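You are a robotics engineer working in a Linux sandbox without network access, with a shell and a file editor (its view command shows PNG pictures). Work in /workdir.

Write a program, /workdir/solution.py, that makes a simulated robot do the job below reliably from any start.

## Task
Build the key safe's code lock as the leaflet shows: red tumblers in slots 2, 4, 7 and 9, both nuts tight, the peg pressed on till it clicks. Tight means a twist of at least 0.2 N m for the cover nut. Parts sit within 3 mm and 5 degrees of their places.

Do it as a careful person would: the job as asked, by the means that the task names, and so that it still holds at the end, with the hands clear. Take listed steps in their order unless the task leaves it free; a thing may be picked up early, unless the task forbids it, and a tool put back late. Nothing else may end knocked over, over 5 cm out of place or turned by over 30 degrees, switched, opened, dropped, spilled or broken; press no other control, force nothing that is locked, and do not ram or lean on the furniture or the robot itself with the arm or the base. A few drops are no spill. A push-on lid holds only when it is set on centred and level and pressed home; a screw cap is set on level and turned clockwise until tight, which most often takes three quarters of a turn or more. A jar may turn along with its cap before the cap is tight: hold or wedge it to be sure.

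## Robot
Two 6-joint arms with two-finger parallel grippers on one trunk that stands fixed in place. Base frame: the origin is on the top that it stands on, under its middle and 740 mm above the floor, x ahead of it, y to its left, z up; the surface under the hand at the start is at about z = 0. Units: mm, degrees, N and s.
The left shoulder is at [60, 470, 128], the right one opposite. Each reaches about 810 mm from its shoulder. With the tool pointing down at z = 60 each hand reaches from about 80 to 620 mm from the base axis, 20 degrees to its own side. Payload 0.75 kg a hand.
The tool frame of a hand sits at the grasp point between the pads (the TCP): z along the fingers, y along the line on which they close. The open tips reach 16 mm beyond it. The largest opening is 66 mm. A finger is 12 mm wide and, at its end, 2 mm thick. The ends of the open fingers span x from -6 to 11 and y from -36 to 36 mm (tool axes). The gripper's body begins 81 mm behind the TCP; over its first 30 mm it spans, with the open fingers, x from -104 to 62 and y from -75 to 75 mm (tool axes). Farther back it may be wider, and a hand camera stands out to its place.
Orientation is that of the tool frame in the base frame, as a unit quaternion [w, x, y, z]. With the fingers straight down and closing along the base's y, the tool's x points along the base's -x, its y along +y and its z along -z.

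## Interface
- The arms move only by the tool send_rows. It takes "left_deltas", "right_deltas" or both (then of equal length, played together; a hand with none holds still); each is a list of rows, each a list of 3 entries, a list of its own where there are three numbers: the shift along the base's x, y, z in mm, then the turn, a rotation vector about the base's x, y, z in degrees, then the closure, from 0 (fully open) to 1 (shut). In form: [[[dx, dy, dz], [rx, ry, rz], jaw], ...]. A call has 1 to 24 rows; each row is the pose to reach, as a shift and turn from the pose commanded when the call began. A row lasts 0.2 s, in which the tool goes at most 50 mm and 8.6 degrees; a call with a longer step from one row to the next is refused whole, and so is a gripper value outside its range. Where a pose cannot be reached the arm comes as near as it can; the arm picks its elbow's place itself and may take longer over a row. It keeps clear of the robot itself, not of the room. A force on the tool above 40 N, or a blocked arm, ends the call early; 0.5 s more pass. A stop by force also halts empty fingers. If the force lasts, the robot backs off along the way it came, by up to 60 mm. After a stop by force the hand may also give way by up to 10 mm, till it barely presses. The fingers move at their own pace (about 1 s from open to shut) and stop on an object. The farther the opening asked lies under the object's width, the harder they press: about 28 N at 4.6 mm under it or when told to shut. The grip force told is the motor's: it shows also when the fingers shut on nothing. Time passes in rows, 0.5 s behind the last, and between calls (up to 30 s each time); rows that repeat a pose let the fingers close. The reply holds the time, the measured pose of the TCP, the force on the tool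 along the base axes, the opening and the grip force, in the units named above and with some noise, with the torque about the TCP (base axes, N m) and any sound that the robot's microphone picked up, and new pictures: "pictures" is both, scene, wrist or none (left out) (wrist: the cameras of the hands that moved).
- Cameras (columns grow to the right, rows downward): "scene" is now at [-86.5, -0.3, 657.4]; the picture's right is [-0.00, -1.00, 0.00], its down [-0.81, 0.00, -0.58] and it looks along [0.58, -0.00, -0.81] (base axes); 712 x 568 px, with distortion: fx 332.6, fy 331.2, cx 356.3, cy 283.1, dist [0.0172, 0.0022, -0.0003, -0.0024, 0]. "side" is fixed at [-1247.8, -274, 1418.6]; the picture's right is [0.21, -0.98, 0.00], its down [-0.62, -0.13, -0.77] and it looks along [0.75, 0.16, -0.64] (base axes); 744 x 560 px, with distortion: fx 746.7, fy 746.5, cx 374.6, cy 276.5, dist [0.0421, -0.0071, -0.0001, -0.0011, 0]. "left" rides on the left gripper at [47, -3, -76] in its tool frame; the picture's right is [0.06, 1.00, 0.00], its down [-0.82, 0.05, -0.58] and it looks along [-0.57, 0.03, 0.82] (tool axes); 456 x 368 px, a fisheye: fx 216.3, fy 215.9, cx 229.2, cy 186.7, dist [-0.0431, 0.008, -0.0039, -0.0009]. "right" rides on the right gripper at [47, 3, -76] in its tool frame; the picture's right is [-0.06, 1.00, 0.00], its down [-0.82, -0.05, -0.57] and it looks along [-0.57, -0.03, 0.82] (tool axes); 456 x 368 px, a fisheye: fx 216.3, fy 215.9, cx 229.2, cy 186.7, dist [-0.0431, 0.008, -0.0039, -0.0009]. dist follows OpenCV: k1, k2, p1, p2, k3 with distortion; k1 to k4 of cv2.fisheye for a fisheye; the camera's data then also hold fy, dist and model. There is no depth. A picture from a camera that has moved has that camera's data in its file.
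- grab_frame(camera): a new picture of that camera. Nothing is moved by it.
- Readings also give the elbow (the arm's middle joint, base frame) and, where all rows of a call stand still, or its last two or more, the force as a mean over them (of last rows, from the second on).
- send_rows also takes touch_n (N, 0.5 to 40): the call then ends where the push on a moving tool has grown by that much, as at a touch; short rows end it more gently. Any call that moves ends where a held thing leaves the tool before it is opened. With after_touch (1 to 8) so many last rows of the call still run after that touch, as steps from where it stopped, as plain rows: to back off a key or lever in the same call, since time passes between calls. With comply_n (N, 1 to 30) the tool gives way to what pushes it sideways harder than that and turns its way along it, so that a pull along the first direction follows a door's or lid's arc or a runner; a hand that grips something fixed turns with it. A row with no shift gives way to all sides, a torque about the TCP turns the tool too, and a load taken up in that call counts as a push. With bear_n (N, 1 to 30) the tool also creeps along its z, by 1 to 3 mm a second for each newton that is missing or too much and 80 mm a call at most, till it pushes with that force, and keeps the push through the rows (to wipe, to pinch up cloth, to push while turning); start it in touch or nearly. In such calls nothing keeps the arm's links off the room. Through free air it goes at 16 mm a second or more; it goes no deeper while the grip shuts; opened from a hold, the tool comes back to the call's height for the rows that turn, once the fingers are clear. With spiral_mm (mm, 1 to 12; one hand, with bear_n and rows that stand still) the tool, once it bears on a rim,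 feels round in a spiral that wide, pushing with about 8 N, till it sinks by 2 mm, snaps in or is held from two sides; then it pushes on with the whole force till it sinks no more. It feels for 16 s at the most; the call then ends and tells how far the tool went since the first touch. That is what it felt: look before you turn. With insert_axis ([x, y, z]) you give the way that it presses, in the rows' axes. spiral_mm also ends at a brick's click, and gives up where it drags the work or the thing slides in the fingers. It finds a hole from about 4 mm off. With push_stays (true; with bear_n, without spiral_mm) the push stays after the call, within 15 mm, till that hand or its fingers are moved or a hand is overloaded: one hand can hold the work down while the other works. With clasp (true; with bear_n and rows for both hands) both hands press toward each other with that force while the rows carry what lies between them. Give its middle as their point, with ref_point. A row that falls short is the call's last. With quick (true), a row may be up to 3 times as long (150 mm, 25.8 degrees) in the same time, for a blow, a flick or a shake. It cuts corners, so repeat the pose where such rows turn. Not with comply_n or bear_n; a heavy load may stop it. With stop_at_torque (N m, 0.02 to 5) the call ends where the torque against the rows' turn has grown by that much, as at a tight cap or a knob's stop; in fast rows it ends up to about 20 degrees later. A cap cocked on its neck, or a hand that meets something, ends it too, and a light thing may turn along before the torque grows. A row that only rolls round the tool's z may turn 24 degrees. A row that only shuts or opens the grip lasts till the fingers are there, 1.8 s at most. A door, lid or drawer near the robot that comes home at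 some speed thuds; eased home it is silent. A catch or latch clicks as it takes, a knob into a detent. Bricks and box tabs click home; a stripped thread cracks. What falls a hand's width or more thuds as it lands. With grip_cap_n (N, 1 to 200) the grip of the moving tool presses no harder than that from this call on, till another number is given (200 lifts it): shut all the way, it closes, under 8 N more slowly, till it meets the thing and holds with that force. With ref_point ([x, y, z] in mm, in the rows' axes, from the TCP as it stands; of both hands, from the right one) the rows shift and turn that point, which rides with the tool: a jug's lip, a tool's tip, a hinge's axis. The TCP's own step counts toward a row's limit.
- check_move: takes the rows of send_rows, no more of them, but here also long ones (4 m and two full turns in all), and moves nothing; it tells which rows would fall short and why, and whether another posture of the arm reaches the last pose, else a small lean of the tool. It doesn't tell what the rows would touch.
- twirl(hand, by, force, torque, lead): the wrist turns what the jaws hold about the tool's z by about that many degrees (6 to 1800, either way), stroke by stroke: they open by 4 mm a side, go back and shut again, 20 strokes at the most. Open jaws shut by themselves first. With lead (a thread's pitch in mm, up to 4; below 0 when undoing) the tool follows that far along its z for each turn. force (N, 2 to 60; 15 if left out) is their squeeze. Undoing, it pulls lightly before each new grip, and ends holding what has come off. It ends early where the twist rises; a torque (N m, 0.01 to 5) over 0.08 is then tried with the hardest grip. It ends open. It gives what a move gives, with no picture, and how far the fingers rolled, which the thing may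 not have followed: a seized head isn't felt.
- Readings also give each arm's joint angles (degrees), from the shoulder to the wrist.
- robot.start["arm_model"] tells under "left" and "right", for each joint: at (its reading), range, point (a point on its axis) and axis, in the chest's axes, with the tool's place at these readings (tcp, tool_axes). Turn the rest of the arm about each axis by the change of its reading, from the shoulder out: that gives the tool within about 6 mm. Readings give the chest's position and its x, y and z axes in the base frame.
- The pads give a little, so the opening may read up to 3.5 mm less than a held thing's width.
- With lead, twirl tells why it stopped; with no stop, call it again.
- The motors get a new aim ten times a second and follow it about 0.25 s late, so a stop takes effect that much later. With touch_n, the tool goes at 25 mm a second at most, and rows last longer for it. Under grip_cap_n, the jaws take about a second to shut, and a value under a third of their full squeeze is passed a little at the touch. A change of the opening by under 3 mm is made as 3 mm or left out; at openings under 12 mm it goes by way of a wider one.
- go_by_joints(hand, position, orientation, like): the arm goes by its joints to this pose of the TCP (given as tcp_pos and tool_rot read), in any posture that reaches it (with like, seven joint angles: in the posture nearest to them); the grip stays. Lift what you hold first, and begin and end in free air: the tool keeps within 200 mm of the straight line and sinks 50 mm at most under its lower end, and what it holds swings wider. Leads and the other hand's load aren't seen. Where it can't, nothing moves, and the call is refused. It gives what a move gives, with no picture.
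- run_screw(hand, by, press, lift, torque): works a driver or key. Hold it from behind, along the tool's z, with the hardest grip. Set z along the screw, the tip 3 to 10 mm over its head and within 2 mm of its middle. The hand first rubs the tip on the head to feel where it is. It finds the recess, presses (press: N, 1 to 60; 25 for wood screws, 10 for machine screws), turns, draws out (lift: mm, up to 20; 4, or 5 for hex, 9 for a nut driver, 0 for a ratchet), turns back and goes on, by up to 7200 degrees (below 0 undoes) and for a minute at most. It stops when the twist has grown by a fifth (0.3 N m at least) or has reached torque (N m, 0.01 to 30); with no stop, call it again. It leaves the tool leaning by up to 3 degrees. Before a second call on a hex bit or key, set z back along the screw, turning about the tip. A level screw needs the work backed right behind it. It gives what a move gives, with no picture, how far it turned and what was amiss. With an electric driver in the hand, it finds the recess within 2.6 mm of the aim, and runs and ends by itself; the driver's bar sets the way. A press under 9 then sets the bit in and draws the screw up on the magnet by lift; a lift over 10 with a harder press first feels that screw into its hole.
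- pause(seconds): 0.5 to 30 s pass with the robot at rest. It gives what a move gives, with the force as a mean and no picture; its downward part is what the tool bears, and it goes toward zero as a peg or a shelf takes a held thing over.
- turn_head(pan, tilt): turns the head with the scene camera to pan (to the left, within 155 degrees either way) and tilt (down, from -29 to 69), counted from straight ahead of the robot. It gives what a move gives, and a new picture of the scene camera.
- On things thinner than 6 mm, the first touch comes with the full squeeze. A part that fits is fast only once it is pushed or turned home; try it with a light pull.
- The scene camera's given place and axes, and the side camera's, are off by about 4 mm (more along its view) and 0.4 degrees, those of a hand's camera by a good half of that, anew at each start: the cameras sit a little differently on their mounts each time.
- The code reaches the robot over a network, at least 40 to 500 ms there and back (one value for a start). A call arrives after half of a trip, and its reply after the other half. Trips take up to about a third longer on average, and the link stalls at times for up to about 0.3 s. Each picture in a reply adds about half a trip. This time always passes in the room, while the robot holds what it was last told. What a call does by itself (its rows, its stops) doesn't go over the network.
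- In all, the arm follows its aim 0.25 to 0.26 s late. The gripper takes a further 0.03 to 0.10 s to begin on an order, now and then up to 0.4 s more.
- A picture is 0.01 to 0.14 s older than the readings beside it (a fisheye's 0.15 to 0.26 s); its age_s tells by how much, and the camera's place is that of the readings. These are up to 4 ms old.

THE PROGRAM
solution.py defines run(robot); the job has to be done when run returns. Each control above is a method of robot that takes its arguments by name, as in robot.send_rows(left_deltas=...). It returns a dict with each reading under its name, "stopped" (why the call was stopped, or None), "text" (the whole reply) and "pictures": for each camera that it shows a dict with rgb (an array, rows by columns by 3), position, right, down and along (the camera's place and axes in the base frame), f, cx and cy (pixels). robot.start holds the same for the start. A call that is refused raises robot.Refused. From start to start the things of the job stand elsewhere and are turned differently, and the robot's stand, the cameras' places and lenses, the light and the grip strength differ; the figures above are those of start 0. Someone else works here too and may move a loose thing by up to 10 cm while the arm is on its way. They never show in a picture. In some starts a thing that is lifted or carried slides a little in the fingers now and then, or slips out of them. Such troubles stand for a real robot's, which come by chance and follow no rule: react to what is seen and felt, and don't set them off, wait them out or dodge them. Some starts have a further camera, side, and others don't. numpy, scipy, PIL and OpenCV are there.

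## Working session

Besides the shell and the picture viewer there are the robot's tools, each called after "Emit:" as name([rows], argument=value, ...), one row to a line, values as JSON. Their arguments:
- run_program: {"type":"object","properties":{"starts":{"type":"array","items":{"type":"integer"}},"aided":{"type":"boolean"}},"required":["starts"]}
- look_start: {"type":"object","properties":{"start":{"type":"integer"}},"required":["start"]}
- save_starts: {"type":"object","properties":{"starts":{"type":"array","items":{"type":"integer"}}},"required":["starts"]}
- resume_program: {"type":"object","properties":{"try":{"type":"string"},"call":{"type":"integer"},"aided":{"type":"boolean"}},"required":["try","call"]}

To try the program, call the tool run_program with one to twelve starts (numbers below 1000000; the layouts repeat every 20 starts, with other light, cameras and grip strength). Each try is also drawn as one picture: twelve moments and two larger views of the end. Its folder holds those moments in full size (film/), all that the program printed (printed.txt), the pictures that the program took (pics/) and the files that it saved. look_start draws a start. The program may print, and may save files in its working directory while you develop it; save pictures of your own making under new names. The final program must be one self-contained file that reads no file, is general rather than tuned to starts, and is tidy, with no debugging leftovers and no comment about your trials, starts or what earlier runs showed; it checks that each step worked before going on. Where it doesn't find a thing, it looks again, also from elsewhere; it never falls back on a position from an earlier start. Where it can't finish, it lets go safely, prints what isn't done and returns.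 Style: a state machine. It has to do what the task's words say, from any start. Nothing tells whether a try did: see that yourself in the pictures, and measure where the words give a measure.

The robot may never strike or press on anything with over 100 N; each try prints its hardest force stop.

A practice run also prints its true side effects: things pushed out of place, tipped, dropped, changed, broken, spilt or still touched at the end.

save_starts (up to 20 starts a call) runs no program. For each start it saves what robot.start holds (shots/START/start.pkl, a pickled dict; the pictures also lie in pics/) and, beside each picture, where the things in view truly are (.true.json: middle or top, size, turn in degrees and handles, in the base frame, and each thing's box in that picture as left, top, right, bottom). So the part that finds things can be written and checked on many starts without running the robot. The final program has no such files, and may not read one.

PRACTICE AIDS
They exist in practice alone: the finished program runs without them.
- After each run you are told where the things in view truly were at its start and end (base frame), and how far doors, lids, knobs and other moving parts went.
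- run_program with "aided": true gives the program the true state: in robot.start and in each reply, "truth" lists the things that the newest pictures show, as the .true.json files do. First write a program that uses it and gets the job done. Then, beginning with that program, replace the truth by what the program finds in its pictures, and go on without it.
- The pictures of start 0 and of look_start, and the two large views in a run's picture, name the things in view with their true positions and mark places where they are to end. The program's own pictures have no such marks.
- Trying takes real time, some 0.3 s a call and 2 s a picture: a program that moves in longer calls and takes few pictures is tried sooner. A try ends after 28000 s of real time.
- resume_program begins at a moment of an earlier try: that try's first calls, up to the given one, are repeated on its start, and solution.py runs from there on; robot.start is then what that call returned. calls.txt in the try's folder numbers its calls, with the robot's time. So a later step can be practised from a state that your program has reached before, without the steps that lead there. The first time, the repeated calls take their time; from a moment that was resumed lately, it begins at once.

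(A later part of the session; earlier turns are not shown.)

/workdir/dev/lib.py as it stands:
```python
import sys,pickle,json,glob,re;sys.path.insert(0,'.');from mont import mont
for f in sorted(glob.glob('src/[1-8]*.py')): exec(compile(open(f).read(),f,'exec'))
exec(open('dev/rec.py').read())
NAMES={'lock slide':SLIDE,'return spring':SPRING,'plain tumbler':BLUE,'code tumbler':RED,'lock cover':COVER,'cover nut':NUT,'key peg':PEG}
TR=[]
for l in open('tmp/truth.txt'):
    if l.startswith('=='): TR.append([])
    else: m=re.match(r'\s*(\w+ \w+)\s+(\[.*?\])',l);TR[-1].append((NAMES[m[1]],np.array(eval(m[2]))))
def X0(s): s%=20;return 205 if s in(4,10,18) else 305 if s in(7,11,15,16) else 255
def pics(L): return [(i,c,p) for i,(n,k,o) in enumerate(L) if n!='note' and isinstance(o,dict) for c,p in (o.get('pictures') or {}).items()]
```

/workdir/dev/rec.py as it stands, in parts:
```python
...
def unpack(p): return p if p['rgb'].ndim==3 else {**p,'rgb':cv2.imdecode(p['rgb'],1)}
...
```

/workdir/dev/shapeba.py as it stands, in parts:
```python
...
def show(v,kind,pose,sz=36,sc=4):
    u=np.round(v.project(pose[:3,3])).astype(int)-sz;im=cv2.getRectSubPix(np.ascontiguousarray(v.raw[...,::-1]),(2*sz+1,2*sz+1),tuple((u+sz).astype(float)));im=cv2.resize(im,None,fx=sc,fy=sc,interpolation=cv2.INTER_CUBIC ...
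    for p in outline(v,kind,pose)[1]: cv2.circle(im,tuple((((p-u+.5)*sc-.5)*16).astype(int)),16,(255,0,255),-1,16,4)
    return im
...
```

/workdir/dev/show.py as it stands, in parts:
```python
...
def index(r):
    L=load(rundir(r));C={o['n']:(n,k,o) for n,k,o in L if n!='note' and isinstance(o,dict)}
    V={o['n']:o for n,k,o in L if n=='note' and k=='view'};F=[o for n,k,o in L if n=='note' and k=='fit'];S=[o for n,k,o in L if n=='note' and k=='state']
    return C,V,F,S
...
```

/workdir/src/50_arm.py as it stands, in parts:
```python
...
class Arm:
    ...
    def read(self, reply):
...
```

```bash
cd /workdir && cat src/50_* src/60_*
```

```text
# ---------------------------------------------------------------- the arms

UPPER_ARM, FOREARM, WRIST_TO_TCP = np.array([59.55, 0.0, 300.0]), 300.0, 199.75
JOINT_LIMITS = np.array([[-150, -60, -72, -150, 10, -165], [150, 66, 81, 150, 120, 165]])
STIFFNESS = np.array([0.75, 4.6, 3.96, 0.18, 0.65, 0.18])  # N m per degree
DROOP = np.diag([0, 0.78, 0.62, 0.57, 0.42, 0])  # degrees per unit of gravity load
DROOP[1, 2], DROOP[1, 4], DROOP[2, 4] = 0.77, 0.2, 0.25
FULL_OPENING = 66.0
TIP, PAD = np.array([4.3, 0.0, 16.0]), np.array([3.8, 0.0, 12.5])
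DOWN = turn(Y, 180)


def chain(shoulder, q):
    """The frames of upper arm, forearm, wrist and tool in the base frame."""
    q = np.moveaxis(q, -1, 0)
    upper = shift(*shoulder) @ turn(Z, q[0]) @ turn(Y, q[1])
    fore = upper @ shift(*UPPER_ARM) @ turn(Y, q[2])
    wrist = fore @ shift(FOREARM) @ turn(X, q[3]) @ turn(Y, q[4])
    return upper, fore, wrist, wrist @ turn(X, q[5]) @ shift(WRIST_TO_TCP) @ turn(Y, 90)


def inverse_chain(shoulder, tool):
    """The joint angles for tool poses in the base frame; out of reach, the elbow comes out straight."""
    wrist = tool[..., :3, 3] - WRIST_TO_TCP * tool[..., :3, 2] - shoulder
    out, up, reach, upper = np.hypot(wrist[..., 0], wrist[..., 1]), wrist[..., 2], norm(wrist, axis=-1), norm(UPPER_ARM)
    cosine = (upper ** 2 + reach ** 2 - FOREARM ** 2) / (2 * upper * reach)
    rise = np.arctan2(up, out) + np.arccos(np.clip(cosine, -1, 1))
    waist = np.degrees(np.arctan2(wrist[..., 1], wrist[..., 0]))
    lean = np.degrees(np.arctan2(UPPER_ARM[2], UPPER_ARM[0]) - rise)
    slope = -np.degrees(np.arctan2(up - upper * np.sin(rise), out - upper * np.cos(rise)))
    m = turn(Y, -slope) @ turn(Z, -waist) @ tool @ turn(Y, -90)
    hand = np.degrees([np.arctan2(m[..., 1, 0], -m[..., 2, 0]), np.arccos(m[..., 0, 0].clip(-1, 1)),
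                       np.arctan2(m[..., 0, 1], m[..., 0, 2])])
    return np.stack([waist, lean, slope - lean, *hand], -1)


def strain(q):
    """How awkward a posture is: infinite beyond the joints' ranges, high toward the ends of elbow and wrist."""
    within = ((q > JOINT_LIMITS[0]) & (q < JOINT_LIMITS[1])).all(-1)
    cost = (np.maximum(np.abs(q[..., 2]) - 45, 0) / 20) ** 2 + (np.maximum(35 - q[..., 4], 0) / 20) ** 2
    return np.where(within, cost + (q[..., 3] / 110) ** 2 + (q[..., 5] / 300) ** 2, np.inf)


def both_fingers(points, opening):
    """Points given on the finger at +y, measured from its pad, for both fingers in the tool frame."""
    points = np.asarray(points) + (0, opening / 2, 0)
    return np.stack([points, points * (1, -1, 1)])


FINGER_EDGES = (((-0.8, 0, 15.2), (-26.4, 7.05, -55), (1, 1, 0), 0.04, 0.6, 24),
                ((9.4, 0.16, 15.2), (20.2, 24.7, -40), (0, -1, 0), 0.06, 0.6, 20),
                ((-0.8, 0, 15.2), (9.4, 0, 15.2), (0, 0, -1), 0.2, 0.8, 8))
FINGER_PIECES = (((-0.6, 0, 16), (9.3, 0, 16), (9.3, 2.4, 16), (21, 24, -40), (21, 5, -40), (-24, 6, -58),
                  (-22, 30, -58)),
                 ((27, 5, -46), (27, 30, -46), (34, 7, -58), (34, 36, -58), (30, 7, -78), (30, 60, -78),
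                  (-22, 7, -78), (-22, 60, -78), (-22, 6, -55)))


def find_mount(view, opening):
    """Corrects the camera's pose in the tool frame by the outline of the open fingers."""
    rows = [(np.add(a, t * np.subtract(b, a)), unit(np.subtract(b, a)), inward)
            for a, b, inward, first, last, count in FINGER_EDGES for t in np.linspace(first, last, count)]
    points, tangents, inwards = (both_fingers(column, width).reshape(-1, 3)
                                 for column, width in zip(zip(*rows), (opening, 0, 0)))
    light = np.sqrt(np.minimum(view.rgb.max(2), 150))
    normals = edge_normals(view, points, tangents, inwards)[1]
    shifts = grid(*[range(-8, 9)] * 3)
    pixels = view.project(points - shifts[:, None])
    contrast = sample(light, pixels - 3 * normals) - 1.5 * sample(light, pixels + 3 * normals)
    x = np.r_[shifts[contrast.mean(1).argmax()], 0, 0, 0]
    for reach in (6, 4, 2, 2):
        pixels, normals, _ = edge_normals(view, points, tangents, inwards, nudge(view.pose, x))
        found, strength = seek_edges(light if reach > 2 else view.rgb.mean(2) / 10, pixels, normals, reach)
        normals *= (strength > 0.25)[:, None]
        x = solve(lambda x: np.sum((view.project(points, nudge(view.pose, x)) - found) * normals, 1),
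                  x, np.diag([0.1, 0.1, 0.1, 200, 200, 200]), reach / 4)[0]
    return nudge(view.pose, x)


class Arm:
    """One arm: learns how its true pose differs from its readings, and how its joints trail a command."""

    OFFSET, PLAY, SAG, BASE, TOOL = (slice(i, i + 6) for i in range(0, 30, 6))
    PLAY_SPREAD = np.array([0.05, 0.05, 0.06, 0.1, 0.1, 0.15])
    BOARD_CREEP = np.array([0.05, 0.05, 0, 0, 0, 0.005])

    def __init__(self, robot, side, base):
        self.robot, self.side, self.base = robot, side, base
        self.sign = 1 if side == "left" else -1
        self.shoulder = np.array([60.0, 470.0 * self.sign, 128.0])
        self.parking = np.array([-8.0 * self.sign, -8, 10, 0, 88, -8 * self.sign])
        self.error = np.zeros(30)
        self.spread = np.diag(np.r_[0.9, 0.7, 0.8, 2.2, 2, 2, self.PLAY_SPREAD, 0, 0.3, 0.4, 0.3, 0.3, 0,
                                    4, 4, 0.5, 0.15, 0.15, 0.4, 0.4, 0.4, 0.4, 0.2, 0.2, 0.2] ** 2)
        self.trail = np.c_[np.zeros(6), [0.24, 0.55, 0.43, 0.06, 0.03, 0.3]]
        self.trail_spread = np.tile(np.diag([0.15, 0.08]) ** 2, (6, 1, 1))
        self.q, self.command, self.jaw, self.clicked = None, None, 0.0, False
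        self.tried = []
        self.read(robot.start)
        view = View(self.picture)
        view.pose = inv(chain(self.shoulder, self.q)[3]) @ view.pose
        self.mount = find_mount(view, self.opening)

    def read(self, reply):
        reading = shift(*reply[self.side + "_tcp_pos"])
        reading[:3, :3] = Rotation.from_quat(np.roll(reply[self.side + "_tool_rot"], -1)).as_matrix()
        q = inverse_chain(self.shoulder, reading)
        if self.q is not None:
            keep = np.ones(30)
            keep[self.PLAY] = np.exp(-np.abs(q - self.q).mean() / 10 - 0.08)
            self.error *= keep
            self.spread *= np.outer(keep, keep)
            self.spread[self.PLAY, self.PLAY] += np.diag((1 - keep[self.PLAY] ** 2) * self.PLAY_SPREAD ** 2)
        self.q, self.reply, self.opening = q, reply, reply[self.side + "_opening"]
        self.picture = (reply.get("pictures") or {}).get(self.side)
        self.clicked |= bool(re.search("heard:.*(snap|click)", reply.get("text", "")))

    def gravity_load(self, q):
        upper, fore, wrist, tool = chain(self.shoulder, q)
        load = np.zeros(np.shape(q))
        load[..., 1], load[..., 2] = -upper[..., 2, 0], fore[..., 2, 2]
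        moment = np.cross(tool[..., :3, 2], [0, 0, -1])
        load[..., 3], load[..., 4] = np.sum(moment * fore[..., :3, 0], -1), np.sum(moment * wrist[..., :3, 1], -1)
        return load

    def deviation(self, q, error):
        """How far the joints truly stand from their readings."""
        return error[self.OFFSET] + error[self.PLAY] + error[self.SAG] * self.gravity_load(q)

    def frames(self, q=None, error=None):
        q, error = self.q if q is None else q, self.error if error is None else error
        base = nudge(self.base, error[self.BASE])
        *links, tool = (base @ frame for frame in chain(self.shoulder, q + self.deviation(q, error)))
        return *links, tool @ twist(error[self.TOOL])

    def tool(self, q=None, error=None):
        return self.frames(q, error)[3]

    def joints(self, tool):
        """The readings at which the tool truly has these poses."""
        in_base = inv(nudge(self.base, self.error[self.BASE])) @ tool @ inv(twist(self.error[self.TOOL]))
        q = inverse_chain(self.shoulder, in_base)
        return q - self.deviation(q, self.error)

    def look(self, bench):
        """A picture of the hand camera; what it shows of the bench corrects the arm's model."""
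        view = View(self.picture or self.robot.grab_frame(camera=self.side)["pictures"][self.side])
        self.picture = None
        for piece in FINGER_PIECES:
            for finger in both_fingers(piece, self.opening):
                between = (finger + finger[:, None]).reshape(-1, 3) / 2
                cv2.fillConvexPoly(view.clear, cv2.convexHull(view.project(between, self.mount).astype(np.int32)), 0)
        view.clear = cv2.erode(view.clear, np.ones((7, 7)), borderValue=0)
        view.pose = self.tool() @ self.mount
        jacobian = np.array([gap(view.pose, self.tool(error=self.error + step) @ self.mount)
                             for step in np.eye(30) * 0.01]).T * 100
        self.spread[self.BASE, self.BASE] += np.diag(self.BOARD_CREEP ** 2)
        cross = self.spread @ jacobian.T
        covariance = jacobian @ cross
        information = bench.register(view, covariance, lost=np.trace(covariance[3:, 3:]) > 2)
        if information is not None:
            for _ in range(2):
                self.error += cross @ np.linalg.solve(covariance, gap(self.tool() @ self.mount, view.pose))
            self.spread -= cross @ np.linalg.solve(np.eye(6) + information @ covariance, information) @ cross.T
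            self.spread = (self.spread + self.spread.T) / 2
        return add_cues(view)

    def lead(self, q, heading):
        """The command that brings the joints to q against gravity and friction."""
        return q - self.gravity_load(q) @ DROOP.T + self.trail[:, 0] + heading * self.trail[:, 1]

    def learn_trail(self, heading, travel):
        miss = self.command - self.lead(self.q, heading)
        for j in range(6):
            self.trail_spread[j, 0, 0] += 5e-5 + 2e-4 * travel[:3].mean()
            if abs(heading[j]) > 0.9 and travel[j] > 0.4:
                row = np.array([1, heading[j]])
                cross = self.trail_spread[j] @ row
                gain = cross / (row @ cross + 0.2 ** 2)
                self.trail[j] += gain * miss[j].clip(-0.6, 0.6)
                self.trail_spread[j] -= np.outer(gain, cross)

    def take_command(self):
        """Commands the present pose outright, so that rows can count from a pose that is known."""
        command = self.lead(self.q, 0)
        pose = chain(self.shoulder, command)[3]
        try:
            self.read(self.robot.go_by_joints(
                hand=self.side, position=pose[:3, 3].tolist(), like=list(self.reply[self.side + "_joint angles"]),
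                orientation=np.roll(Rotation.from_matrix(pose[:3, :3]).as_quat(), 1).tolist()))
            self.command = self.q if self.reply["stopped"] else command
        except self.robot.Refused:  # after a stop, the robot holds the pose that it reads
            self.command = self.q

    def send(self, steps, picture=False, **options):
        """Sends rows. Tells whether they ran to their end; only a stop at a torque is no setback."""
        rows = [[step[:3].tolist(), step[3:].tolist(), self.jaw] for step in steps]
        if picture:
            options["pictures"] = "wrist"
        command, self.command = self.command, None
        self.read(self.robot.send_rows(**{self.side + "_deltas": rows}, **options))
        stopped = self.reply["stopped"]
        if not stopped and "out of reach" not in self.reply["text"]:
            self.command = command
        if stopped and "torque" not in stopped:
            raise Setback(stopped)
        return not stopped

    def rows_for(self, start, end):
        """How many rows the even way between two sets of joint angles takes."""
        poses = chain(self.shoulder, np.linspace(start, end, 13))[3]
        turned = Rotation.from_matrix((inv(poses[:-1]) @ poses[1:])[:, :3, :3]).magnitude()
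        return 12 * max(norm(np.diff(poses[:, :3, 3], axis=0), axis=1).max() / 46, np.degrees(turned.max()) / 8)

    def play(self, commands, picture=False):
        if self.command is None:
            self.take_command()
        poses = [chain(self.shoulder, self.command)[3]]
        for start, end in zip([self.command, *commands], commands):
            poses.extend(chain(self.shoulder, np.linspace(start, end, int(self.rows_for(start, end)) + 2)[1:])[3])
        poses += [poses[-1]] * picture
        self.command = commands[-1]
        for first in range(0, len(poses) - 1, 24):
            steps = [gap(poses[first], pose) for pose in poses[first + 1:first + 25]]
            self.send(steps, picture and first + 25 >= len(poses))

    def drive(self, path, picture=False):
        """Goes through joint targets, one to a row where they lie close. Gives the joints' last headings."""
        path = np.atleast_2d(path)
        heading = np.tanh(np.diff(np.vstack([self.q, path]), axis=0) / 0.04)
        self.play(self.lead(path, heading), picture)
        return heading[-1]

    def move(self, path, picture=False):
        """Drives through free air and eases into the goal."""
        path, before = np.vstack([self.q, path]), self.q
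        rows = self.rows_for(*path[-2:])
        easing = [path[-1] + (path[-2] - path[-1]) * left / rows for left in (0.5, 0.1) if rows > 2.5 * left]
        heading = self.drive([*path[1:-1], *easing, path[-1]], picture)
        if self.command is not None:
            self.learn_trail(heading, np.abs(self.q - before))

    def line(self, goal, step=12.0):
        """Joint targets along the straight line to a tool pose."""
        start = self.tool()
        way = gap(start, goal)
        count = int(max(norm(way[:3]) / step, norm(way[3:]) / 6)) + 1
        path = self.joints(np.array([nudge(start, way * (i + 1) / count) for i in range(count)]))
        return np.unwrap(np.vstack([self.q, path]), period=360, axis=0)[1:].clip(*JOINT_LIMITS * 1.04)

    def push(self, newtons):
        """Presses down on what the tool touches."""
        lever = (self.tool(self.q + np.eye(6) * 0.01)[:, 2, 3] - self.tool()[2, 3]) / np.radians(0.01) / 1000
        deflection = -newtons * lever / STIFFNESS
        self.play([self.lead(self.q, np.tanh(deflection / 0.2)) + deflection])

    def roll(self, angle, pace=22.0, **options):
        """Turns the last joint alone to that angle. Tells whether it got there."""
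        if self.command is None:
            self.take_command()
        way = angle - self.command[5]
        axis = np.r_[0, 0, 0, chain(self.shoulder, self.command)[3][:3, 2]]
        self.command = np.r_[self.command[:5], angle]
        calls = int(abs(way) / pace / 23) + 1
        steps = np.linspace(0, way / calls, int(abs(way) / calls / pace) + 2)[1:, None] * axis
        return all(self.send(steps, **options) for _ in range(calls))

    def twist_to(self, angle):
        """Rolls the upright hand clockwise. Gives the torque with which it ends, its own friction included."""
        self.roll(angle)
        return self.reply[self.side + "_moment"][2]

    def set_opening(self, opening):
        """The opening for the rows to come."""
        self.jaw = float(np.clip(1 - opening / FULL_OPENING, 0, 1))

    def grip(self, opening):
        self.set_opening(opening)
        self.send(np.zeros((1, 6)))


# ---------------------------------------------------------------- room to move

FINGER_BALLS = np.array([(x, y, 16 - depth, 0) for depth in (0, 3, 7, 12, 18, 25, 33, 42, 52)
                         for x in np.linspace(-0.8 - 0.37 * depth, 9.4 + 0.21 * depth, 3 + depth // 18)
                         for y in (0.06 * depth, 2.5 + 0.44 * depth)]
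                        + [(x, y, z, 16) for x in (-9, 18) for y, z in ((20, -55), (20, -72), (45, -80))])
HAND_BALLS = np.vstack([grid((-9, 19), np.linspace(-60, 60, 6), [-97], [20]), grid((-45, -80), [0], [-105], [30]),
                        grid([0], [0], (-135, -170, -200), [40]), (48, 0, -84, 22)])
FOREARM_BALLS = grid(np.linspace(0, 300, 7), [0], [0], [34])
SHOULDER_BALL = np.array([[0, 0, 300, 27.0]])
LEAFLET_FOOT, LEAFLET_LEAN = 228.0, 28.0
LOOSE_LAYER = block((0, 0), 2000, 2000, 45, -200)


def furniture(base, leaflet_foot=LEAFLET_FOOT):
    """The leaflet behind the board, and the robot's mast, its shoulders and the walls beside them."""
    leaflet = Box(shift(leaflet_foot) @ turn(Y, LEAFLET_LEAN) @ shift(80, 0, 170), np.array([80, 345, 170]))
    fixed = [block((0, 0), 50, 50, 30), block((0, 0), 26, 26, 700)]
    for side in (1, -1):
        fixed += [block((60, 470 * side), 95, 95, 25), block((60, 470 * side), 62, 62, 190),
                  block((0, 785 * side), 2000, 200, 2000)]
    return [leaflet, *moved(base, fixed)]


def clearances(arm, q, opening, boxes, load=None):
    """For each posture, how near the arm and the points of its load come to each box."""
    upper, fore, _, tool = arm.frames(np.atleast_2d(q))
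    fingers = [np.c_[finger, FINGER_BALLS[:, 3]] for finger in both_fingers(FINGER_BALLS[:, :3], opening)]
    hand = np.vstack([*fingers, HAND_BALLS] + ([] if load is None else [np.c_[load, np.zeros(len(load))]]))
    links = ((tool, hand), (fore, FOREARM_BALLS), (upper, SHOULDER_BALL))
    centres = np.concatenate([carry(frame, balls[:, :3]) for frame, balls in links], 1)
    radii = np.concatenate([balls[:, 3] for _, balls in links])
    low = centres[..., 2].min(0) - radii < 130
    result = np.full((len(centres), len(boxes)), 30.0)
    for i, box in enumerate(boxes):
        chosen = low | (box.half[2] > 50)
        if chosen.any():
            away = distances([box], centres[:, chosen].reshape(-1, 3)).reshape(len(centres), -1) - radii[chosen]
            result[:, i] = away.min(1)
    return result


def route(arm, goal, boxes, load=None):
    """Joint targets that lead to the goal and keep clear of the boxes."""
    boxes = boxes + [LOOSE_LAYER]
    opening = max(arm.opening, FULL_OPENING * (1 - arm.jaw))
    wanted = np.minimum(clearances(arm, [arm.q, goal], opening, boxes, load).min(0) - 1.5, 14)

    def raised(q, height):
        return arm.joints(shift(0, 0, height) @ arm.tool(q)).clip(*JOINT_LIMITS)

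    def hub(y):
        return np.r_[arm.joints(shift(30, arm.sign * y, 190) @ DOWN)[:5], (arm.q[5] + goal[5]) / 2].clip(*JOINT_LIMITS)

    heights = sorted(itertools.product((0, 40, 90), repeat=2), key=sum)
    ways = [([raised(arm.q, a)] if a else []) + middle + ([raised(goal, b)] if b else []) + [goal]
            for middle in ([], [hub(140)], [hub(280)]) for a, b in heights]
    spare = []
    for way in ways:
        postures = np.vstack([np.linspace(a, b, int(3 * arm.rows_for(a, b)) + 3) for a, b in zip([arm.q] + way, way)])
        spare.append((clearances(arm, postures, opening, boxes, load) - wanted).min())
        if spare[-1] >= 0:
            return way
    if max(spare) < -8:
        raise Setback("no free way for the arm")
    return ways[np.argmax(spare)]


def best_posture(arm, tools, costs, opening, boxes, margin):
    """The joint angles of the cheapest of these tool poses that is in reach and has room, or None."""
    q = arm.joints(tools)
    costs = costs + strain(q) + np.abs(q - arm.q)[:, 3:].sum(1) / 200
    order = np.argsort(costs)[:np.isfinite(costs).sum()]
    for first in range(0, len(order), 40):
        batch = order[first:first + 40]
        free = clearances(arm, q[batch], opening, boxes).min(1) > margin
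        if free.any():
            return q[batch[free.argmax()]]
    return None


def leaning_tools(tilts):
    """Tool turns that point down, or off that by the given angles toward all sides, with any roll."""
    side, tilt, roll = np.array([row for row in grid(range(0, 360, 30), tilts, range(0, 360, 30))
                                 if row[1] or not row[0]]).T
    return turn(Z, side) @ turn(Y, tilt) @ turn(Z, roll) @ DOWN


def viewpoint(arm, point, distance, boxes, earlier):
    """A posture from which the hand camera sees the point, and from another side than in the earlier views."""
    tools = shift(*point) @ leaning_tools((0, 15, 30, 45)) @ shift(6, 0, -distance)
    eyes = (tools @ arm.mount)[:, :3, 3]
    others = [box for box, away in zip(boxes, distances(boxes, point)[:, 0]) if away > 3]
    costs = (angle_between(eyes - point, [0, 0, 1]) / 15 - 2) ** 2 / 2
    costs += 3 * hidden(eyes, point[None], others, 2)
    for view in earlier:
        costs += (np.maximum(42 - angle_between(eyes - point, view.pose[:3, 3] - point), 0) / 10) ** 2
    return best_posture(arm, tools, costs, FULL_OPENING, boxes, 14)


# ---------------------------------------------------------------- how to take a part and where to put it

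PAD_POINTS = grid(np.linspace(-0.5, 9, 5), [0], (9, 11, 13, 15))
BACK_OFF = 32.0
SPOTS = grid((-85, 95, 125, 155), range(-300, 301, 40), [MAT_TOP + 15])


@dataclass(eq=False)
class Transfer:
    """One pick and place. The part goes from origin to goal; grasp is the tool's pose in the part's frame."""
    arm: Arm
    part: Part
    origin: np.ndarray
    grasp: np.ndarray
    width: float
    opening: float
    cost: float
    goal: np.ndarray = None
    to_seat: bool = False


def backed_off(tools, distance=BACK_OFF):
    """Tool poses moved up, within the plane of the pads."""
    across = tools[..., :3, 1]
    up = unit((0, 0, 1) - across * across[..., 2:])
    return shift(*np.moveaxis(up * distance, -1, 0)) @ tools


def room_along(arm, tools, opening, boxes, heights=(0, 14, BACK_OFF)):
    """The room at the tool poses and above them. The ground may come nearer than other things."""
    q = arm.joints(np.concatenate([backed_off(tools, height) for height in heights]))
    room = clearances(arm, q, opening, boxes)
    room[:, [box in BOARD_BOXES[:2] for box in boxes]] += 1.5
    return room.min(1).reshape(len(heights), -1).min(0)


def effort_at(arm, tools):
    """The strain at the tool poses and above them. What the arm has tried in vain costs more, or is ruled out."""
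    low, high = arm.joints(tools), arm.joints(backed_off(tools, BACK_OFF + 8))
    repeats = sum((norm(tools[:, :3, 3] - pose[:3, 3], axis=1) < 25)
                  & (np.sum(tools[:, :3, :3] * pose[:3, :3], (1, 2)) > 2.7) for pose in arm.tried)
    usable = (np.abs(high - low).max(-1) < 45) & (repeats < 2)
    return np.where(usable, np.maximum(strain(low), strain(high)) + 3 * repeats, np.inf)


def picks(arm, part, boxes, margin):
    """The ways in which the arm can take the part where it lies."""
    found = []
    for pinch in part.kind.pinches:
        slope = abs((part.pose @ pinch.frame)[2, 1])
        if slope > (0.3 if part.kind.round else 0.72):
            continue
        x, z, pitch = np.array([(*spot, pitch) for spot in pinch.spots for pitch in range(0, 360, 10)]).T
        on_face = shift(x, 0, z) @ turn(Y, pitch)
        on_face = np.vstack([on_face, on_face @ turn(Z, 180)]) @ shift(*-PAD)
        touching = (np.abs(carry(on_face, PAD_POINTS)[..., ::2]) < pinch.face).all(-1).mean(-1)
        grasps = pinch.frame @ on_face
        tools = part.pose @ grasps
        costs = effort_at(arm, tools) + (tilt_of(tools) / 60) ** 2 + pinch.cost + 5 * slope ** 2
        costs += 4 * (1 - touching) ** 2 + np.tile(np.abs(x) + np.abs(z), 2) / 20
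        chosen = np.flatnonzero(np.isfinite(costs) & (tools[:, 2, 2] < -0.45) & (touching > 0.4))
        if len(chosen):  # the shut fingers must not catch a neighbour too
            chosen = chosen[room_along(arm, tools[chosen], pinch.width, boxes, [0]) > margin]
        for slack, extra in ((14, 0), (7, 1)):
            if len(chosen):
                room = room_along(arm, tools[chosen], pinch.width + slack, boxes)
                tight = 0.4 * np.maximum(5 - room, 0) + extra
                found += [Transfer(arm, part, part.pose, grasps[i], pinch.width, pinch.width + slack, costs[i] + cost)
                          for i, cost in zip(chosen[room > margin], tight[room > margin])]
                chosen = chosen[room < 3]
    return sorted(found, key=lambda pick: pick.cost)


def complete(options, goals, goal_costs, boxes, tilt_weight):
    """The cheapest of one arm's picks, with the one of the goals that it can be brought to; or None."""
    if not options or not len(goals):
        return None
    grasps = np.array([pick.grasp for pick in options])
    goal_of, pick_of = np.nonzero((goals[:, 2, :3] @ grasps[:, :3, 2].T < -0.3)
                                  & (np.abs(goals[:, 2, :3] @ grasps[:, :3, 1].T) < 0.1))
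    tools = goals[goal_of] @ grasps[pick_of]
    costs = np.array([pick.cost for pick in options])[pick_of] + goal_costs[goal_of]
    costs += tilt_weight * (tilt_of(tools) / 45) ** 2 + effort_at(options[0].arm, tools)
    order = np.argsort(costs)[:np.isfinite(costs).sum()]
    misses = np.zeros(len(options))
    for i in order:
        pick = options[pick_of[i]]
        if misses[pick_of[i]] < 6 and misses.sum() < 600:
            if room_along(pick.arm, tools[i][None], pick.width + 8, boxes)[0] > 2.5:
                return replace(pick, goal=goals[goal_of[i]], cost=costs[i])
            misses[pick_of[i]] += 1
    return None


def spots_for(part, rests, boxes):
    """Poses in which the part can be set down on a free piece of the mat, and what each costs.

    A lying part is easiest to stand up when its top points toward a shoulder; it is never laid the same way again.
    """
    room = distances([box for box in boxes if box not in BOARD_BOXES[:2]], SPOTS).min(0)
    goals, costs = [], []
    for rest in rests:
        spare = room - norm(carry(rest, part.kind.corners)[:, :2], axis=1).max()
        cost = (np.maximum(45 - spare, 0) / 20) ** 2 + np.abs(np.abs(SPOTS[:, 1]) - 60) / 200
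        cost[(spare < 14) | (norm(SPOTS - part.centre, axis=1) < 30)] = np.inf
        turns = [turn(Z, yaw) @ rest @ symmetry for yaw in range(0, 360, 30) for symmetry in part.kind.symmetries]
        turns = np.unique(np.round(turns, 9) + 0.0, axis=0)
        awkward = 3 * np.abs(turns[:, 0, 2] + 0.85) + 3 * (np.abs(turns[:, :2, 2] @ part.pose[:2, 2]) > 0.94)
        for i in np.argsort(cost)[:min(8, np.isfinite(cost).sum())]:
            goals += list(rested(part.kind, rest, SPOTS[i], MAT_TOP) @ inv(rest) @ turns)
            costs += list(cost[i] + awkward)
    return np.reshape(goals, (-1, 4, 4)), np.array(costs)


def plan_transfer(arms, part, seat, boxes, margin):
    """Takes the part to its seat if that can be done; else to a free spot, as near to upright as can be."""
    options = [picks(arm, part, boxes, margin) for arm in arms]

    def cheapest(goals, costs, tilt_weight):
        plans = [complete(ways, goals, costs, boxes, tilt_weight) for ways in options]
        return min(filter(None, plans), key=lambda plan: plan.cost, default=None)

    if not any(options):
        return None
    if seat is not None:
        plan = cheapest(seat @ part.kind.symmetries, np.zeros(len(part.kind.symmetries)), 1.5)
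        if plan:
            return replace(plan, to_seat=True)
    for rests in part.kind.rests:
        plan = cheapest(*spots_for(part, rests, boxes), 0.7)
        if plan:
            return plan
    return None


def plan_set_down(transfer, boxes):
    """A spot for the part in the fingers: on a face if that can be done, else as it hangs in the upright hand."""
    part, transfer = transfer.part, replace(transfer, to_seat=False)
    hanging = DOWN @ inv(transfer.grasp)
    hanging[:3, 3] = 0
    for lift, rests in itertools.product((0, 8, 18), [] if part.kind is COVER else [*part.kind.rests, [hanging]]):
        goals, costs = spots_for(part, rests, boxes)
        plan = complete([transfer], shift(0, 0, lift) @ goals, costs, boxes, 0.7)
        if plan:
            return plan
    return replace(transfer, goal=transfer.origin)
```

```bash
cd /workdir && ls runs | tail -12; ls runs/046_start80 | head; cat dev/hook.py; cat dev/ev.sh dev/t.sh
```

```text
041_start78
042_start68
043_start72
044_start68
045_start68
046_start80
046_start81
046_start82
046_start83
046_start84
046_start85
046_start87
calls.txt
film
film.png
log00.pkl
log01.pkl
log02.pkl
log03.pkl
pics
printed.txt
solution.py
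_N={'lock slide':SLIDE,'return spring':SPRING,'plain tumbler':BLUE,'code tumbler':RED,'lock cover':COVER,'cover nut':NUT,'key peg':PEG}
class _P(pickle.Pickler):
    def persistent_id(s,o):
        if isinstance(o,Kind): return o.name
        if isinstance(o,Rec): return 'robot'
class _U(pickle.Unpickler):
    def persistent_load(s,n): return s.robot if n=='robot' else [k for k in KINDS if k.name==n][0]
def _snap(job):
    parts=list({id(p):p for p in job.bench.parts+[job.part]+[s.part for s in job.steps]+job.blanks if p}.values())
    ix=lambda p:None if p is None else [id(x) for x in parts].index(id(p))
    t=job.transfer
    return dict(parts=[{**vars(p),'kind':p.kind.name} for p in parts],bench={**vars(job.bench),'parts':[ix(p) for p in job.bench.parts]},
      steps=[(ix(s.part),s.done,s.attempts) for s in job.steps],arms=[{k:v for k,v in vars(a).items() if k not in('robot','reply','picture')} for a in job.arms],
      part=ix(job.part),blanks=[ix(p) for p in job.blanks],transfer=t and {**vars(t),'arm':job.arms.index(t.arm),'part':None},
      rest={k:v for k,v in vars(job).items() if k not in('robot','bench','steps','arms','part','blanks','transfer')})
def _restore(job,d,reply=None):
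    parts=[Part(**{**p,'kind':[k for k in KINDS if k.name==p['kind']][0]}) for p in d['parts']];g=lambda i:None if i is None else parts[i]
    vars(job.bench).update(d['bench']);job.bench.parts=[g(i) for i in d['bench']['parts']]
    for s,(p,dn,at) in zip(job.steps,d['steps']): s.part,s.done,s.attempts=g(p),dn,at
    job.arms=[]
    for a in d['arms']:
        arm=Arm.__new__(Arm);vars(arm).update(a);arm.robot=job.robot;arm.reply=reply;arm.picture=None;job.arms.append(arm)
    job.part=g(d['part']);job.blanks=[g(i) for i in d['blanks']];vars(job).update(d['rest'])
    t=d['transfer'];job.transfer=t and Transfer(**{'origin':job.part.pose,**t,'arm':job.arms[t['arm']],'part':job.part})
RESUME=None
def run(robot):
    global refine,print,RESUME
    import builtins,os
    if isinstance(RESUME,list): RESUME=[r for r in RESUME if r[0].split('start')[1].split('_')[0]==os.getcwd().split('start')[1].split('_')[0]][0]
    R=Rec(robot,RESUME);job=Job(R);F=open('trace.txt','w');T={'truth':[],'x0':None,'sc':[0,0]}
    def say(*a): builtins.print(*a,file=F,flush=True)
    print=lambda *a:say('!!',*a)
    def truth(kind,c):
        tr=R.truth
        import os;s=int(os.getcwd().split('start')[1].split('_')[0])%20;T['x0']=np.array([205 if s in(4,10,18) else 305 if s in(7,11,15,16) else 255,0,0])
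        m=[t for t in tr if _N.get(t['name']) is kind]
        if not m or T['x0'] is None: return ''
        t=min(m,key=lambda t:norm(t['centre']-T['x0']-c));return f"err{(c-(t['centre']-T['x0'])).round(1)} tt{t['tilt']}"
    f1=lambda x:np.round(x,1)
    def wrap(cls,name,after=None,before=None):
        f=getattr(cls,name)
        def g(s,*a,**k):
            if before: before(s,*a)
            r=f(s,*a,**k)
            if after: after(s,r,*a)
            return r
        setattr(cls,name,g)
    if RESUME:
        def wake(s):
            d=[o for n,k,o in load('/workdir/runs/'+RESUME[0]) if n=='note' and k=='state' and o['n']==RESUME[1]][0]
            _restore(s,d['snap'],robot.start);T['x0']=d['x0'];T['d0']=sum(x.done for x in s.steps);return State[RESUME[2] if len(RESUME)>2 else d['state']]
        Job.wake=wake
    for st in list(State)[:-1]:
        def before(s,st=st):
            R.note('state',state=st.name,n=R.n,snap=_snap(s),x0=T['x0']);t=s.transfer
            x=''
            if eval(open('/workdir/dev/stop.txt').read(),dict(t=R.clock,job=s,state=st.name,more=sum(x.done for x in s.steps)-T.get("d0",0))): raise KeyboardInterrupt
            if st is State.INSPECT: x=f'{s.part.kind.name} {f1(s.part.centre)}'
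            if st is State.PICK: x=f'{t.arm.side} w{t.width} o{t.opening} c{t.cost:.1f} tilt {tilt_of(s.part.pose@t.grasp):.0f}/{tilt_of(t.goal@t.grasp):.0f} {"seat" if t.to_seat else "stage"} pad{f1(carry(t.grasp,PAD)[0])}'
            say(f'{st.name} #{R.n} t{R.clock:.0f} [{s.step.name if s.step else ""}]',x)
        wrap(Job,st.name.lower(),before=before)
    def looked(a,v,b):
        R.note('view',n=R.n,side=a.side,pose=v.pose,clear=np.packbits(v.clear),case=b.case,tool=a.tool());v.n=R.n
    wrap(Arm,'look',looked)
    def reg0(b,v,*a): T['g']=v.pose.copy()
    def reg(b,r,v,*a):
        d=gap(T['g'],v.pose);p=norm(carry(v.pose,[0,0,110])-carry(T['g'],[0,0,110]))
        if r is None or p>1.5: say(f'  reg #{R.n}','NONE' if r is None else f'{p:.1f} {f1(d)}')
    wrap(Bench,'register',reg,reg0)
    wrap(Job,'find_anew',lambda s,r,*a:[say(f'  found #{R.n} {p.kind.name} {f1(p.centre)} t{tilt_of(p.pose):.0f} s{p.score:.2f}',truth(p.kind,p.centre)) for p in r])
    r0=refine
    def refine(views,kind,pose,*a):
        import sys
        p,sc=r0(views,kind,pose,*a);who=sys._getframe(1).f_code.co_name
        if who!='match':
            R.note('fit',who=who,views=[getattr(v,'n',0) for v in views],kind=kind.name,guess=pose,pose=p,score=sc);T.setdefault('sc',[]).append(sc)
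            if who!='watch_load': say(f'  {who} #{R.n} d{f1(gap(pose,p))} s{sc:.2f}',truth(kind,p[:3,3]))
        return p,sc
    def watched(s,r):
        say(f'  load #{R.n} h{f1(gap(inv(s.transfer.grasp),s.held))} s{T["sc"][-2]:.2f}/{T["sc"][-1]:.2f} o{s.transfer.arm.opening} seat{f1(gap(s.seat_pose(),s.part.pose)[:3])}',truth(s.part.kind,s.part.centre))
    wrap(Job,'watch_load',watched)
    wrap(Job,'lower',lambda s,r,pose,a,b,c:say(f'  lower {"+" if r<b+2 else "-"} {f1(gap(s.seat_pose() if s.transfer.to_seat else pose,s.transfer.arm.tool()@s.held)[:3])} F{s.transfer.arm.reply[s.transfer.arm.side+"_contact_force"]}'))
    wrap(Arm,'push',lambda a,r,n:say(f'  push {n} tip{f1(carry(a.tool(),TIP)[0])} F{a.reply[a.side+"_contact_force"]} {extra(a.reply)}'))
    wrap(Arm,'roll',lambda a,r,n,*x:n!=-STROKE and say(f'  roll {n} {r} q{a.q[5]:.1f} M{a.reply[a.side+"_moment"][2]} o{a.opening}'))
    fault=eval(open('/workdir/dev/fault.txt').read());rng=np.random.default_rng(int(os.getcwd().split('start')[1].split('_')[0]));hit=set();b0=Job.bring
    def bring(s,pose):
        if s.transfer.to_seat and s.step.name not in hit:
            hit.add(s.step.name)
            if rng.random()<fault.get(s.step.kind.name,0):
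                back=unit((s.part.centre-pose[:3,3])*(1,1,0))*rng.uniform(0,55)+(*rng.normal(0,3,2),rng.uniform(0,10))
                b0(s,shift(*back)@pose);say('!! TEST RELEASE',s.step.name,f1(s.part.centre));s.transfer.arm.grip(s.transfer.width+6);s.transfer.arm.grip(s.transfer.width+6)
                raise Setback('released')
        b0(s,pose)
    Job.bring=bring
    try: job.run()
    except KeyboardInterrupt: say('STOPPED')
    except Exception: say(traceback.format_exc());builtins.print(traceback.format_exc()[-500:])
    builtins.print('done',sum(s.done for s in job.steps),'calls',R.n,'attempts',[s.attempts for s in job.steps])
# only the events
for d in /workdir/runs/$1_*; do echo "== ${d##*start} $(grep -E '^[A-Z]+ #' $d/trace.txt | tail -1) maxpeck $(bash -c "grep -E '^PICK|lower' $d/trace.txt" | awk '/^PICK/{c=0} /lower -/{c++; if(c>m)m=c} END{print m}') regNONE $(grep -c NONE $d/trace.txt)"; awk '{if(match($0,/#[0-9]+/)){n=substr($0,RSTART,RLENGTH)}} /^SEARCH/{printf " SEARCH%s",n} /^!!|Error/&&!/is built/{s=$0;sub(/stopped in row [0-9]+ /,"",s);printf " %s{%s}",n,substr(s,4,62)}' $d/trace.txt | cut -c1-900; done
t () 
{ 
    awk -v a=$2 -v b=$3 '{if(match($0,/#[0-9]+/)){n=substr($0,RSTART+1,RLENGTH-1)+0}} n>=a&&n<=b' runs/$1/trace.txt | cut -c1-140
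}
```

```bash
cd /workdir && cat dev/rec.py; cat dev/show.py; cat dev/t_find.py; cat dev/ed.py
```

```text
import pickle, time, traceback
np.set_printoptions(precision=2,suppress=True,linewidth=200,formatter={'float':lambda x:'%g'%round(x+0.0,2)})
def _pack(o):
    if not isinstance(o,dict) or not o.get('pictures'): return o
    return {**o,'pictures':{c:{**p,'rgb':cv2.imencode('.png',np.asarray(p['rgb']),[16,1])[1]} for c,p in o['pictures'].items()}}
def unpack(p): return p if p['rgb'].ndim==3 else {**p,'rgb':cv2.imdecode(p['rgb'],1)}
class Rec:
    def __init__(s,r,resume=None): s.r=r;s.start=r.start;s.Refused=r.Refused;s.i=0;s.f=open('log00.pkl','wb');s.n=resume[1] if resume else 0;s.clock=0;s.truth=r.start.get('truth') or [];s.dump('start',{},{**s.start,'n':s.n})
    def dump(s,n,k,o):
        if s.f.tell()>30e6: s.f.close();s.i+=1;s.f=open('log%02d.pkl'%s.i,'wb')
        pickle.dump((n,k,_pack(o)),s.f);s.f.flush()
    def note(s,tag,**k): s.dump('note',tag,k)
    def __getattr__(s,n):
        def f(**k):
            s.n+=1
            try: o=getattr(s.r,n)(**k)
            except s.Refused as e: s.dump(n,k,str(e));raise
            s.clock=o.get('clock',s.clock)
            if o.get('pictures'): s.truth=o.get('truth') or []
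            s.dump(n,k,{**o,'n':s.n});return o
        return f
def extra(o):
    return ' | '.join(l for l in o['text'].split('\n') if not l.startswith(('clock','left_','right_','chest','head pan','left joints allow','right joints allow','stops so far','hardest press')))
def load(d):
    import glob
    out=[]
    for p in sorted(glob.glob(d+'/log*.pkl')):
        f=open(p,'rb')
        while 1:
            try: out.append(pickle.load(f))
            except Exception: break
    return out
# usage: show.py RUN n n n ... [z=zoom] [c=cols] [raw]
exec(open('dev/lib.py').read())
def rundir(r): return glob.glob('runs/'+r.replace('/','_start'))[0]
def index(r):
    L=load(rundir(r));C={o['n']:(n,k,o) for n,k,o in L if n!='note' and isinstance(o,dict)}
    V={o['n']:o for n,k,o in L if n=='note' and k=='view'};F=[o for n,k,o in L if n=='note' and k=='fit'];S=[o for n,k,o in L if n=='note' and k=='state']
    return C,V,F,S
KN={k.name:k for k in KINDS}
def getview(C,V,n):
    v=View(unpack(C[n][2]['pictures'][V[n]['side']]));v.pose=V[n]['pose'];v.clear=np.unpackbits(V[n]['clear'])[:v.clear.size].reshape(v.clear.shape);v.raw=unpack(C[n][2]['pictures'][V[n]['side']])['rgb'];v.n=n;return add_cues(v)
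def tile(v,fits,z,size=380,centre=None):
    im=v.raw[...,::-1];c=v.project(centre if centre is not None else fits[0][1][:3,3]) if z>1 else None
    if z>1: M=np.array([[z,0,size/2-z*c[0]],[0,z,size/2-z*c[1]]]);im=cv2.warpAffine(im,M,(size,size),flags=cv2.INTER_CUBIC)
    else: M=np.eye(3)[:2];im=im.copy()
    for (k,p),col in zip(fits,itertools.cycle([(0,255,0),(255,0,255),(0,200,255)])):
        for x in np.vstack([outline(v,k,p)[1],bore_rim(v,k,p)[1]]): cv2.circle(im,tuple(np.round(M@np.r_[x,1]).astype(int).tolist()),1 if z>1 else 0,col,-1)
    return im
if __name__=='__main__' and sys.argv[0].endswith('show.py'):
    a=sys.argv[2:];z=float(([x[2:] for x in a if x[:2]=='z=']or[1])[0]);cols=int(([x[2:] for x in a if x[:2]=='c=']or[3])[0]);ims=[];lab=[];r=sys.argv[1];C,V,F,S=index(r)
    for x in a:
        if '/' in x: r=x;C,V,F,S=index(x)
        if not x.isdigit(): continue
        n=int(x);lab.append(f'{r} {n}')
        if n not in V: ims.append(unpack(list(C[n][2]['pictures'].values())[0])['rgb'][...,::-1].copy());continue
        fits=[(KN[f['kind']],f['pose']) for f in F if n in f['views']];ctr=None
        if not fits:
            s=([s for s in S if s['n']>=n]or S[-1:])[0]['snap'];fits=[(KN[s['parts'][i]['kind']],s['parts'][i]['pose']) for i in s['bench']['parts']]
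            s=[s for s in S if s['n']<n][-1]['snap'];ctr=s['parts'][s['part']]['pose'][:3,3]
        v=getview(C,V,n);ims.append(tile(v,[] if 'raw' in a else fits,z,centre=ctr if ctr is not None else fits[0][1][:3,3]))
    mont(ims,'tmp/a.png',cols,labels=lab)
# t_find.py RUN n_state : replays the find_anew of an INSPECT state
exec(open('dev/show.py').read());exec(open('dev/hook.py').read().split('RESUME=None')[0])
def job_at(S,n,state=None):
    s=[s for s in S if s['n']==n and (state is None or s['state']==state)][-1];job=Job(None);_restore(job,s['snap']);return job
if __name__=='__main__' and sys.argv[0].endswith('t_find.py'):
    C,V,F,S=index(sys.argv[1]);m0=match
    def match(b,views,votes,kind,point,eye,leaning):
        p,c=m0(b,views,votes,kind,point,eye,leaning);print('  match',kind.name,point.round(),leaning,'->',p.centre.round(1),round(tilt_of(p.pose)),round(p.score,2),round(c));return p,c
    ims=[]
    for n in map(int,sys.argv[2:]):
        job=job_at(S,n,'INSPECT');ns=[i for i in sorted(V) if i>n][:2];views=[getview(C,V,i) for i in ns];print(n,ns)
        f=job.find_anew(views,job.part.centre,55+.8*max(job.part.kind.half.max(),25));print([(p.kind.name,p.centre.round(1)) for p in f])
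        ims+=[tile(v,[(p.kind,p.pose) for p in f],1) for v in views]
    mont(ims,'tmp/a.png',2)
import glob
def sub(f,*pairs):
    p=f if '/' in f else glob.glob(f'/workdir/src/{f}*')[0];s=open(p).read()
    for a,b in zip(pairs[::2],pairs[1::2]):
        if '…' in a:
            x,y=a.split('…');assert s.count(x)==1,(s.count(x),x);i=s.index(x);j=s.index(y,i+len(x));s=s[:i]+b+s[j:]
        else: assert s.count(a)==1,(s.count(a),a);s=s.replace(a,b)
    open(p,'w').write(s)
```

```bash
cd /workdir && . dev/t.sh; t 046_start80 55 130 | head -50; echo; t 046_start82 445 500 | head -50
```

```text
  follow_part #55 d[0.2 0.2 -0.2 0.5 -0.4 -3.6] s0.69 
  follow_part #56 d[0.1 -0.2 -0.3 -0.2 0.1 -5.4] s0.69 
  follow_part #58 d[0 -0.1 -0.3 0.1 0 -1] s0.69 
  load #60 h[0 0 0.6 0 0.3 0] s0.69/0.69 o12.4 seat[142.5 179.3 17.3] 
SEAT #60 t165 [spring] 
  load #61 h[0 0 0.6 0 0.3 0] s0.69/0.69 o12.4 seat[-4.5 -3.7 38.1] 
!! TEST RELEASE spring [-4.7 -58.9 75.1]
!! seat: released
RECOVER #63 t170 [spring] 
SURVEY #66 t177 [spring] 
CHOOSE #67 t177 [spring] 
INSPECT #67 t177 [spring] spring [-115 201.8 7]
SURVEY #69 t185 [spring] 
CHOOSE #71 t190 [spring] 
INSPECT #71 t190 [spring] spring [56.9 168.2 28.3]
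  found #73 red tumbler [18.9 223.7 26] t0 s0.93 
  found #73 blue tumbler [4.1 184.9 25.9] t0 s0.97 
SURVEY #73 t199 [spring] 
CHOOSE #75 t203 [spring] 
INSPECT #75 t203 [spring] spring [78.4 252.8 19]
  found #77 red tumbler [19 223.9 25.8] t0 s0.84 
  found #77 red tumbler [87 249.9 25.9] t0 s0.96 
SURVEY #77 t210 [spring] 
CHOOSE #79 t213 [spring] 
INSPECT #79 t213 [spring] spring [-117.2 292.8 7]
  found #81 blue tumbler [-92.1 330.8 26] t0 s0.96 
  found #81 blue tumbler [-143.9 282.8 7.1] t90 s0.88 
SURVEY #81 t222 [spring] 
CHOOSE #83 t226 [spring] 
INSPECT #83 t226 [spring] spring [-51.9 322.7 28.3]
  found #85 red tumbler [-10.5 274.9 26.2] t0 s0.93 
  found #85 blue tumbler [-92 331.2 25.8] t0 s0.92 
SURVEY #85 t234 [spring] 
CHOOSE #87 t240 [spring] 
INSPECT #87 t240 [spring] spring [-109.2 165.4 19]
  found #89 spring [-116 185 24.9] t0 s0.27 
SURVEY #91 t256 [spring] 
CHOOSE #93 t260 [spring] 
INSPECT #93 t260 [spring] spring [-33.9 207.4 28.3]
  found #95 red tumbler [-16.9 141 25.9] t0 s0.89 
  found #95 red tumbler [18.9 224.2 25.9] t0 s0.96 
  found #95 red tumbler [-10.2 275.2 25.9] t0 s0.98 
  found #95 blue tumbler [3.9 185 26.1] t0 s0.94 
  found #95 spring [-97.9 238.3 24.8] t0 s0.30 
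  found #95 spring [-98.2 190.6 25.1] t0 s0.31 
  found #97 red tumbler [18.9 224.1 26] t0 s0.85 
  found #97 red tumbler [-17.2 141.1 26] t0 s0.93 
  found #97 blue tumbler [4 185 25.9] t0 s0.86 
SURVEY #97 t278 [spring] 
CHOOSE #99 t284 [spring] 

  found #445 cover [-29.8 -235.5 31.9] t0 s0.80 
PLAN #445 t882 [cover] 
PICK #445 t882 [cover] right w44 o58 c0.2 tilt 0/0 seat pad[0 0 -2.5]
  follow_part #446 d[-1.1 0.2 0.1 0.4 -0.5 0.3] s0.94 
  reg #447 NONE
  follow_part #447 d[0.1 0 0.3 -0.2 0.2 -0.1] s0.92 
  load #449 h[-0.1 0 -2.1 -0.1 0.3 0] s0.82/0.82 o43.4 seat[-30.7 -235.9 -3] 
SEAT #449 t891 [cover] 
  load #450 h[-0.2 0 -2.1 0 0.4 -0.1] s0.86/0.86 o43.4 seat[-7.2 -34.6 36.9] 
!! TEST RELEASE cover [-7.2 -34.7 103.9]
!! seat: released
RECOVER #452 t895 [cover] 
SURVEY #455 t901 [cover] 
CHOOSE #456 t901 [cover] 
SEARCH #456 t901 [cover] 
  found #461 peg [48 -126.7 20.7] t86 s0.87 
  found #464 nut [80.9 38.8 18.2] t0 s0.89 
  found #469 peg [48.2 -126.6 20.8] t86 s0.88 
  found #478 nut [81.1 39.2 18.4] t0 s0.82 
  found #489 nut [135.1 -272.1 18.3] t0 s0.89 
  found #499 nut [135.1 -272.1 18.3] t0 s0.78 
```

```bash
cd /workdir && cat > tmp/v1.py <<'E'
exec(open('dev/show.py').read())
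ims=[]
for r,n in (('046/80',67),('046/82',456),('046/87',541)):
    C,V,F,S=index(r)
    n=min(i for i in C if i>=n and 'scene' in (C[i][2].get('pictures') or {}))
    im=unpack(C[n][2]['pictures']['scene'])['rgb'][...,::-1]
    print(n,im.shape)
    ims.append(cv2.resize(im[230:400,160:560],None,fx=3,fy=3,interpolation=cv2.INTER_CUBIC))
cv2.imwrite('tmp/a.png',np.vstack(ims))
E
python tmp/v1.py
```

```text
67 (568, 712, 3)
456 (568, 712, 3)
541 (568, 712, 3)
```

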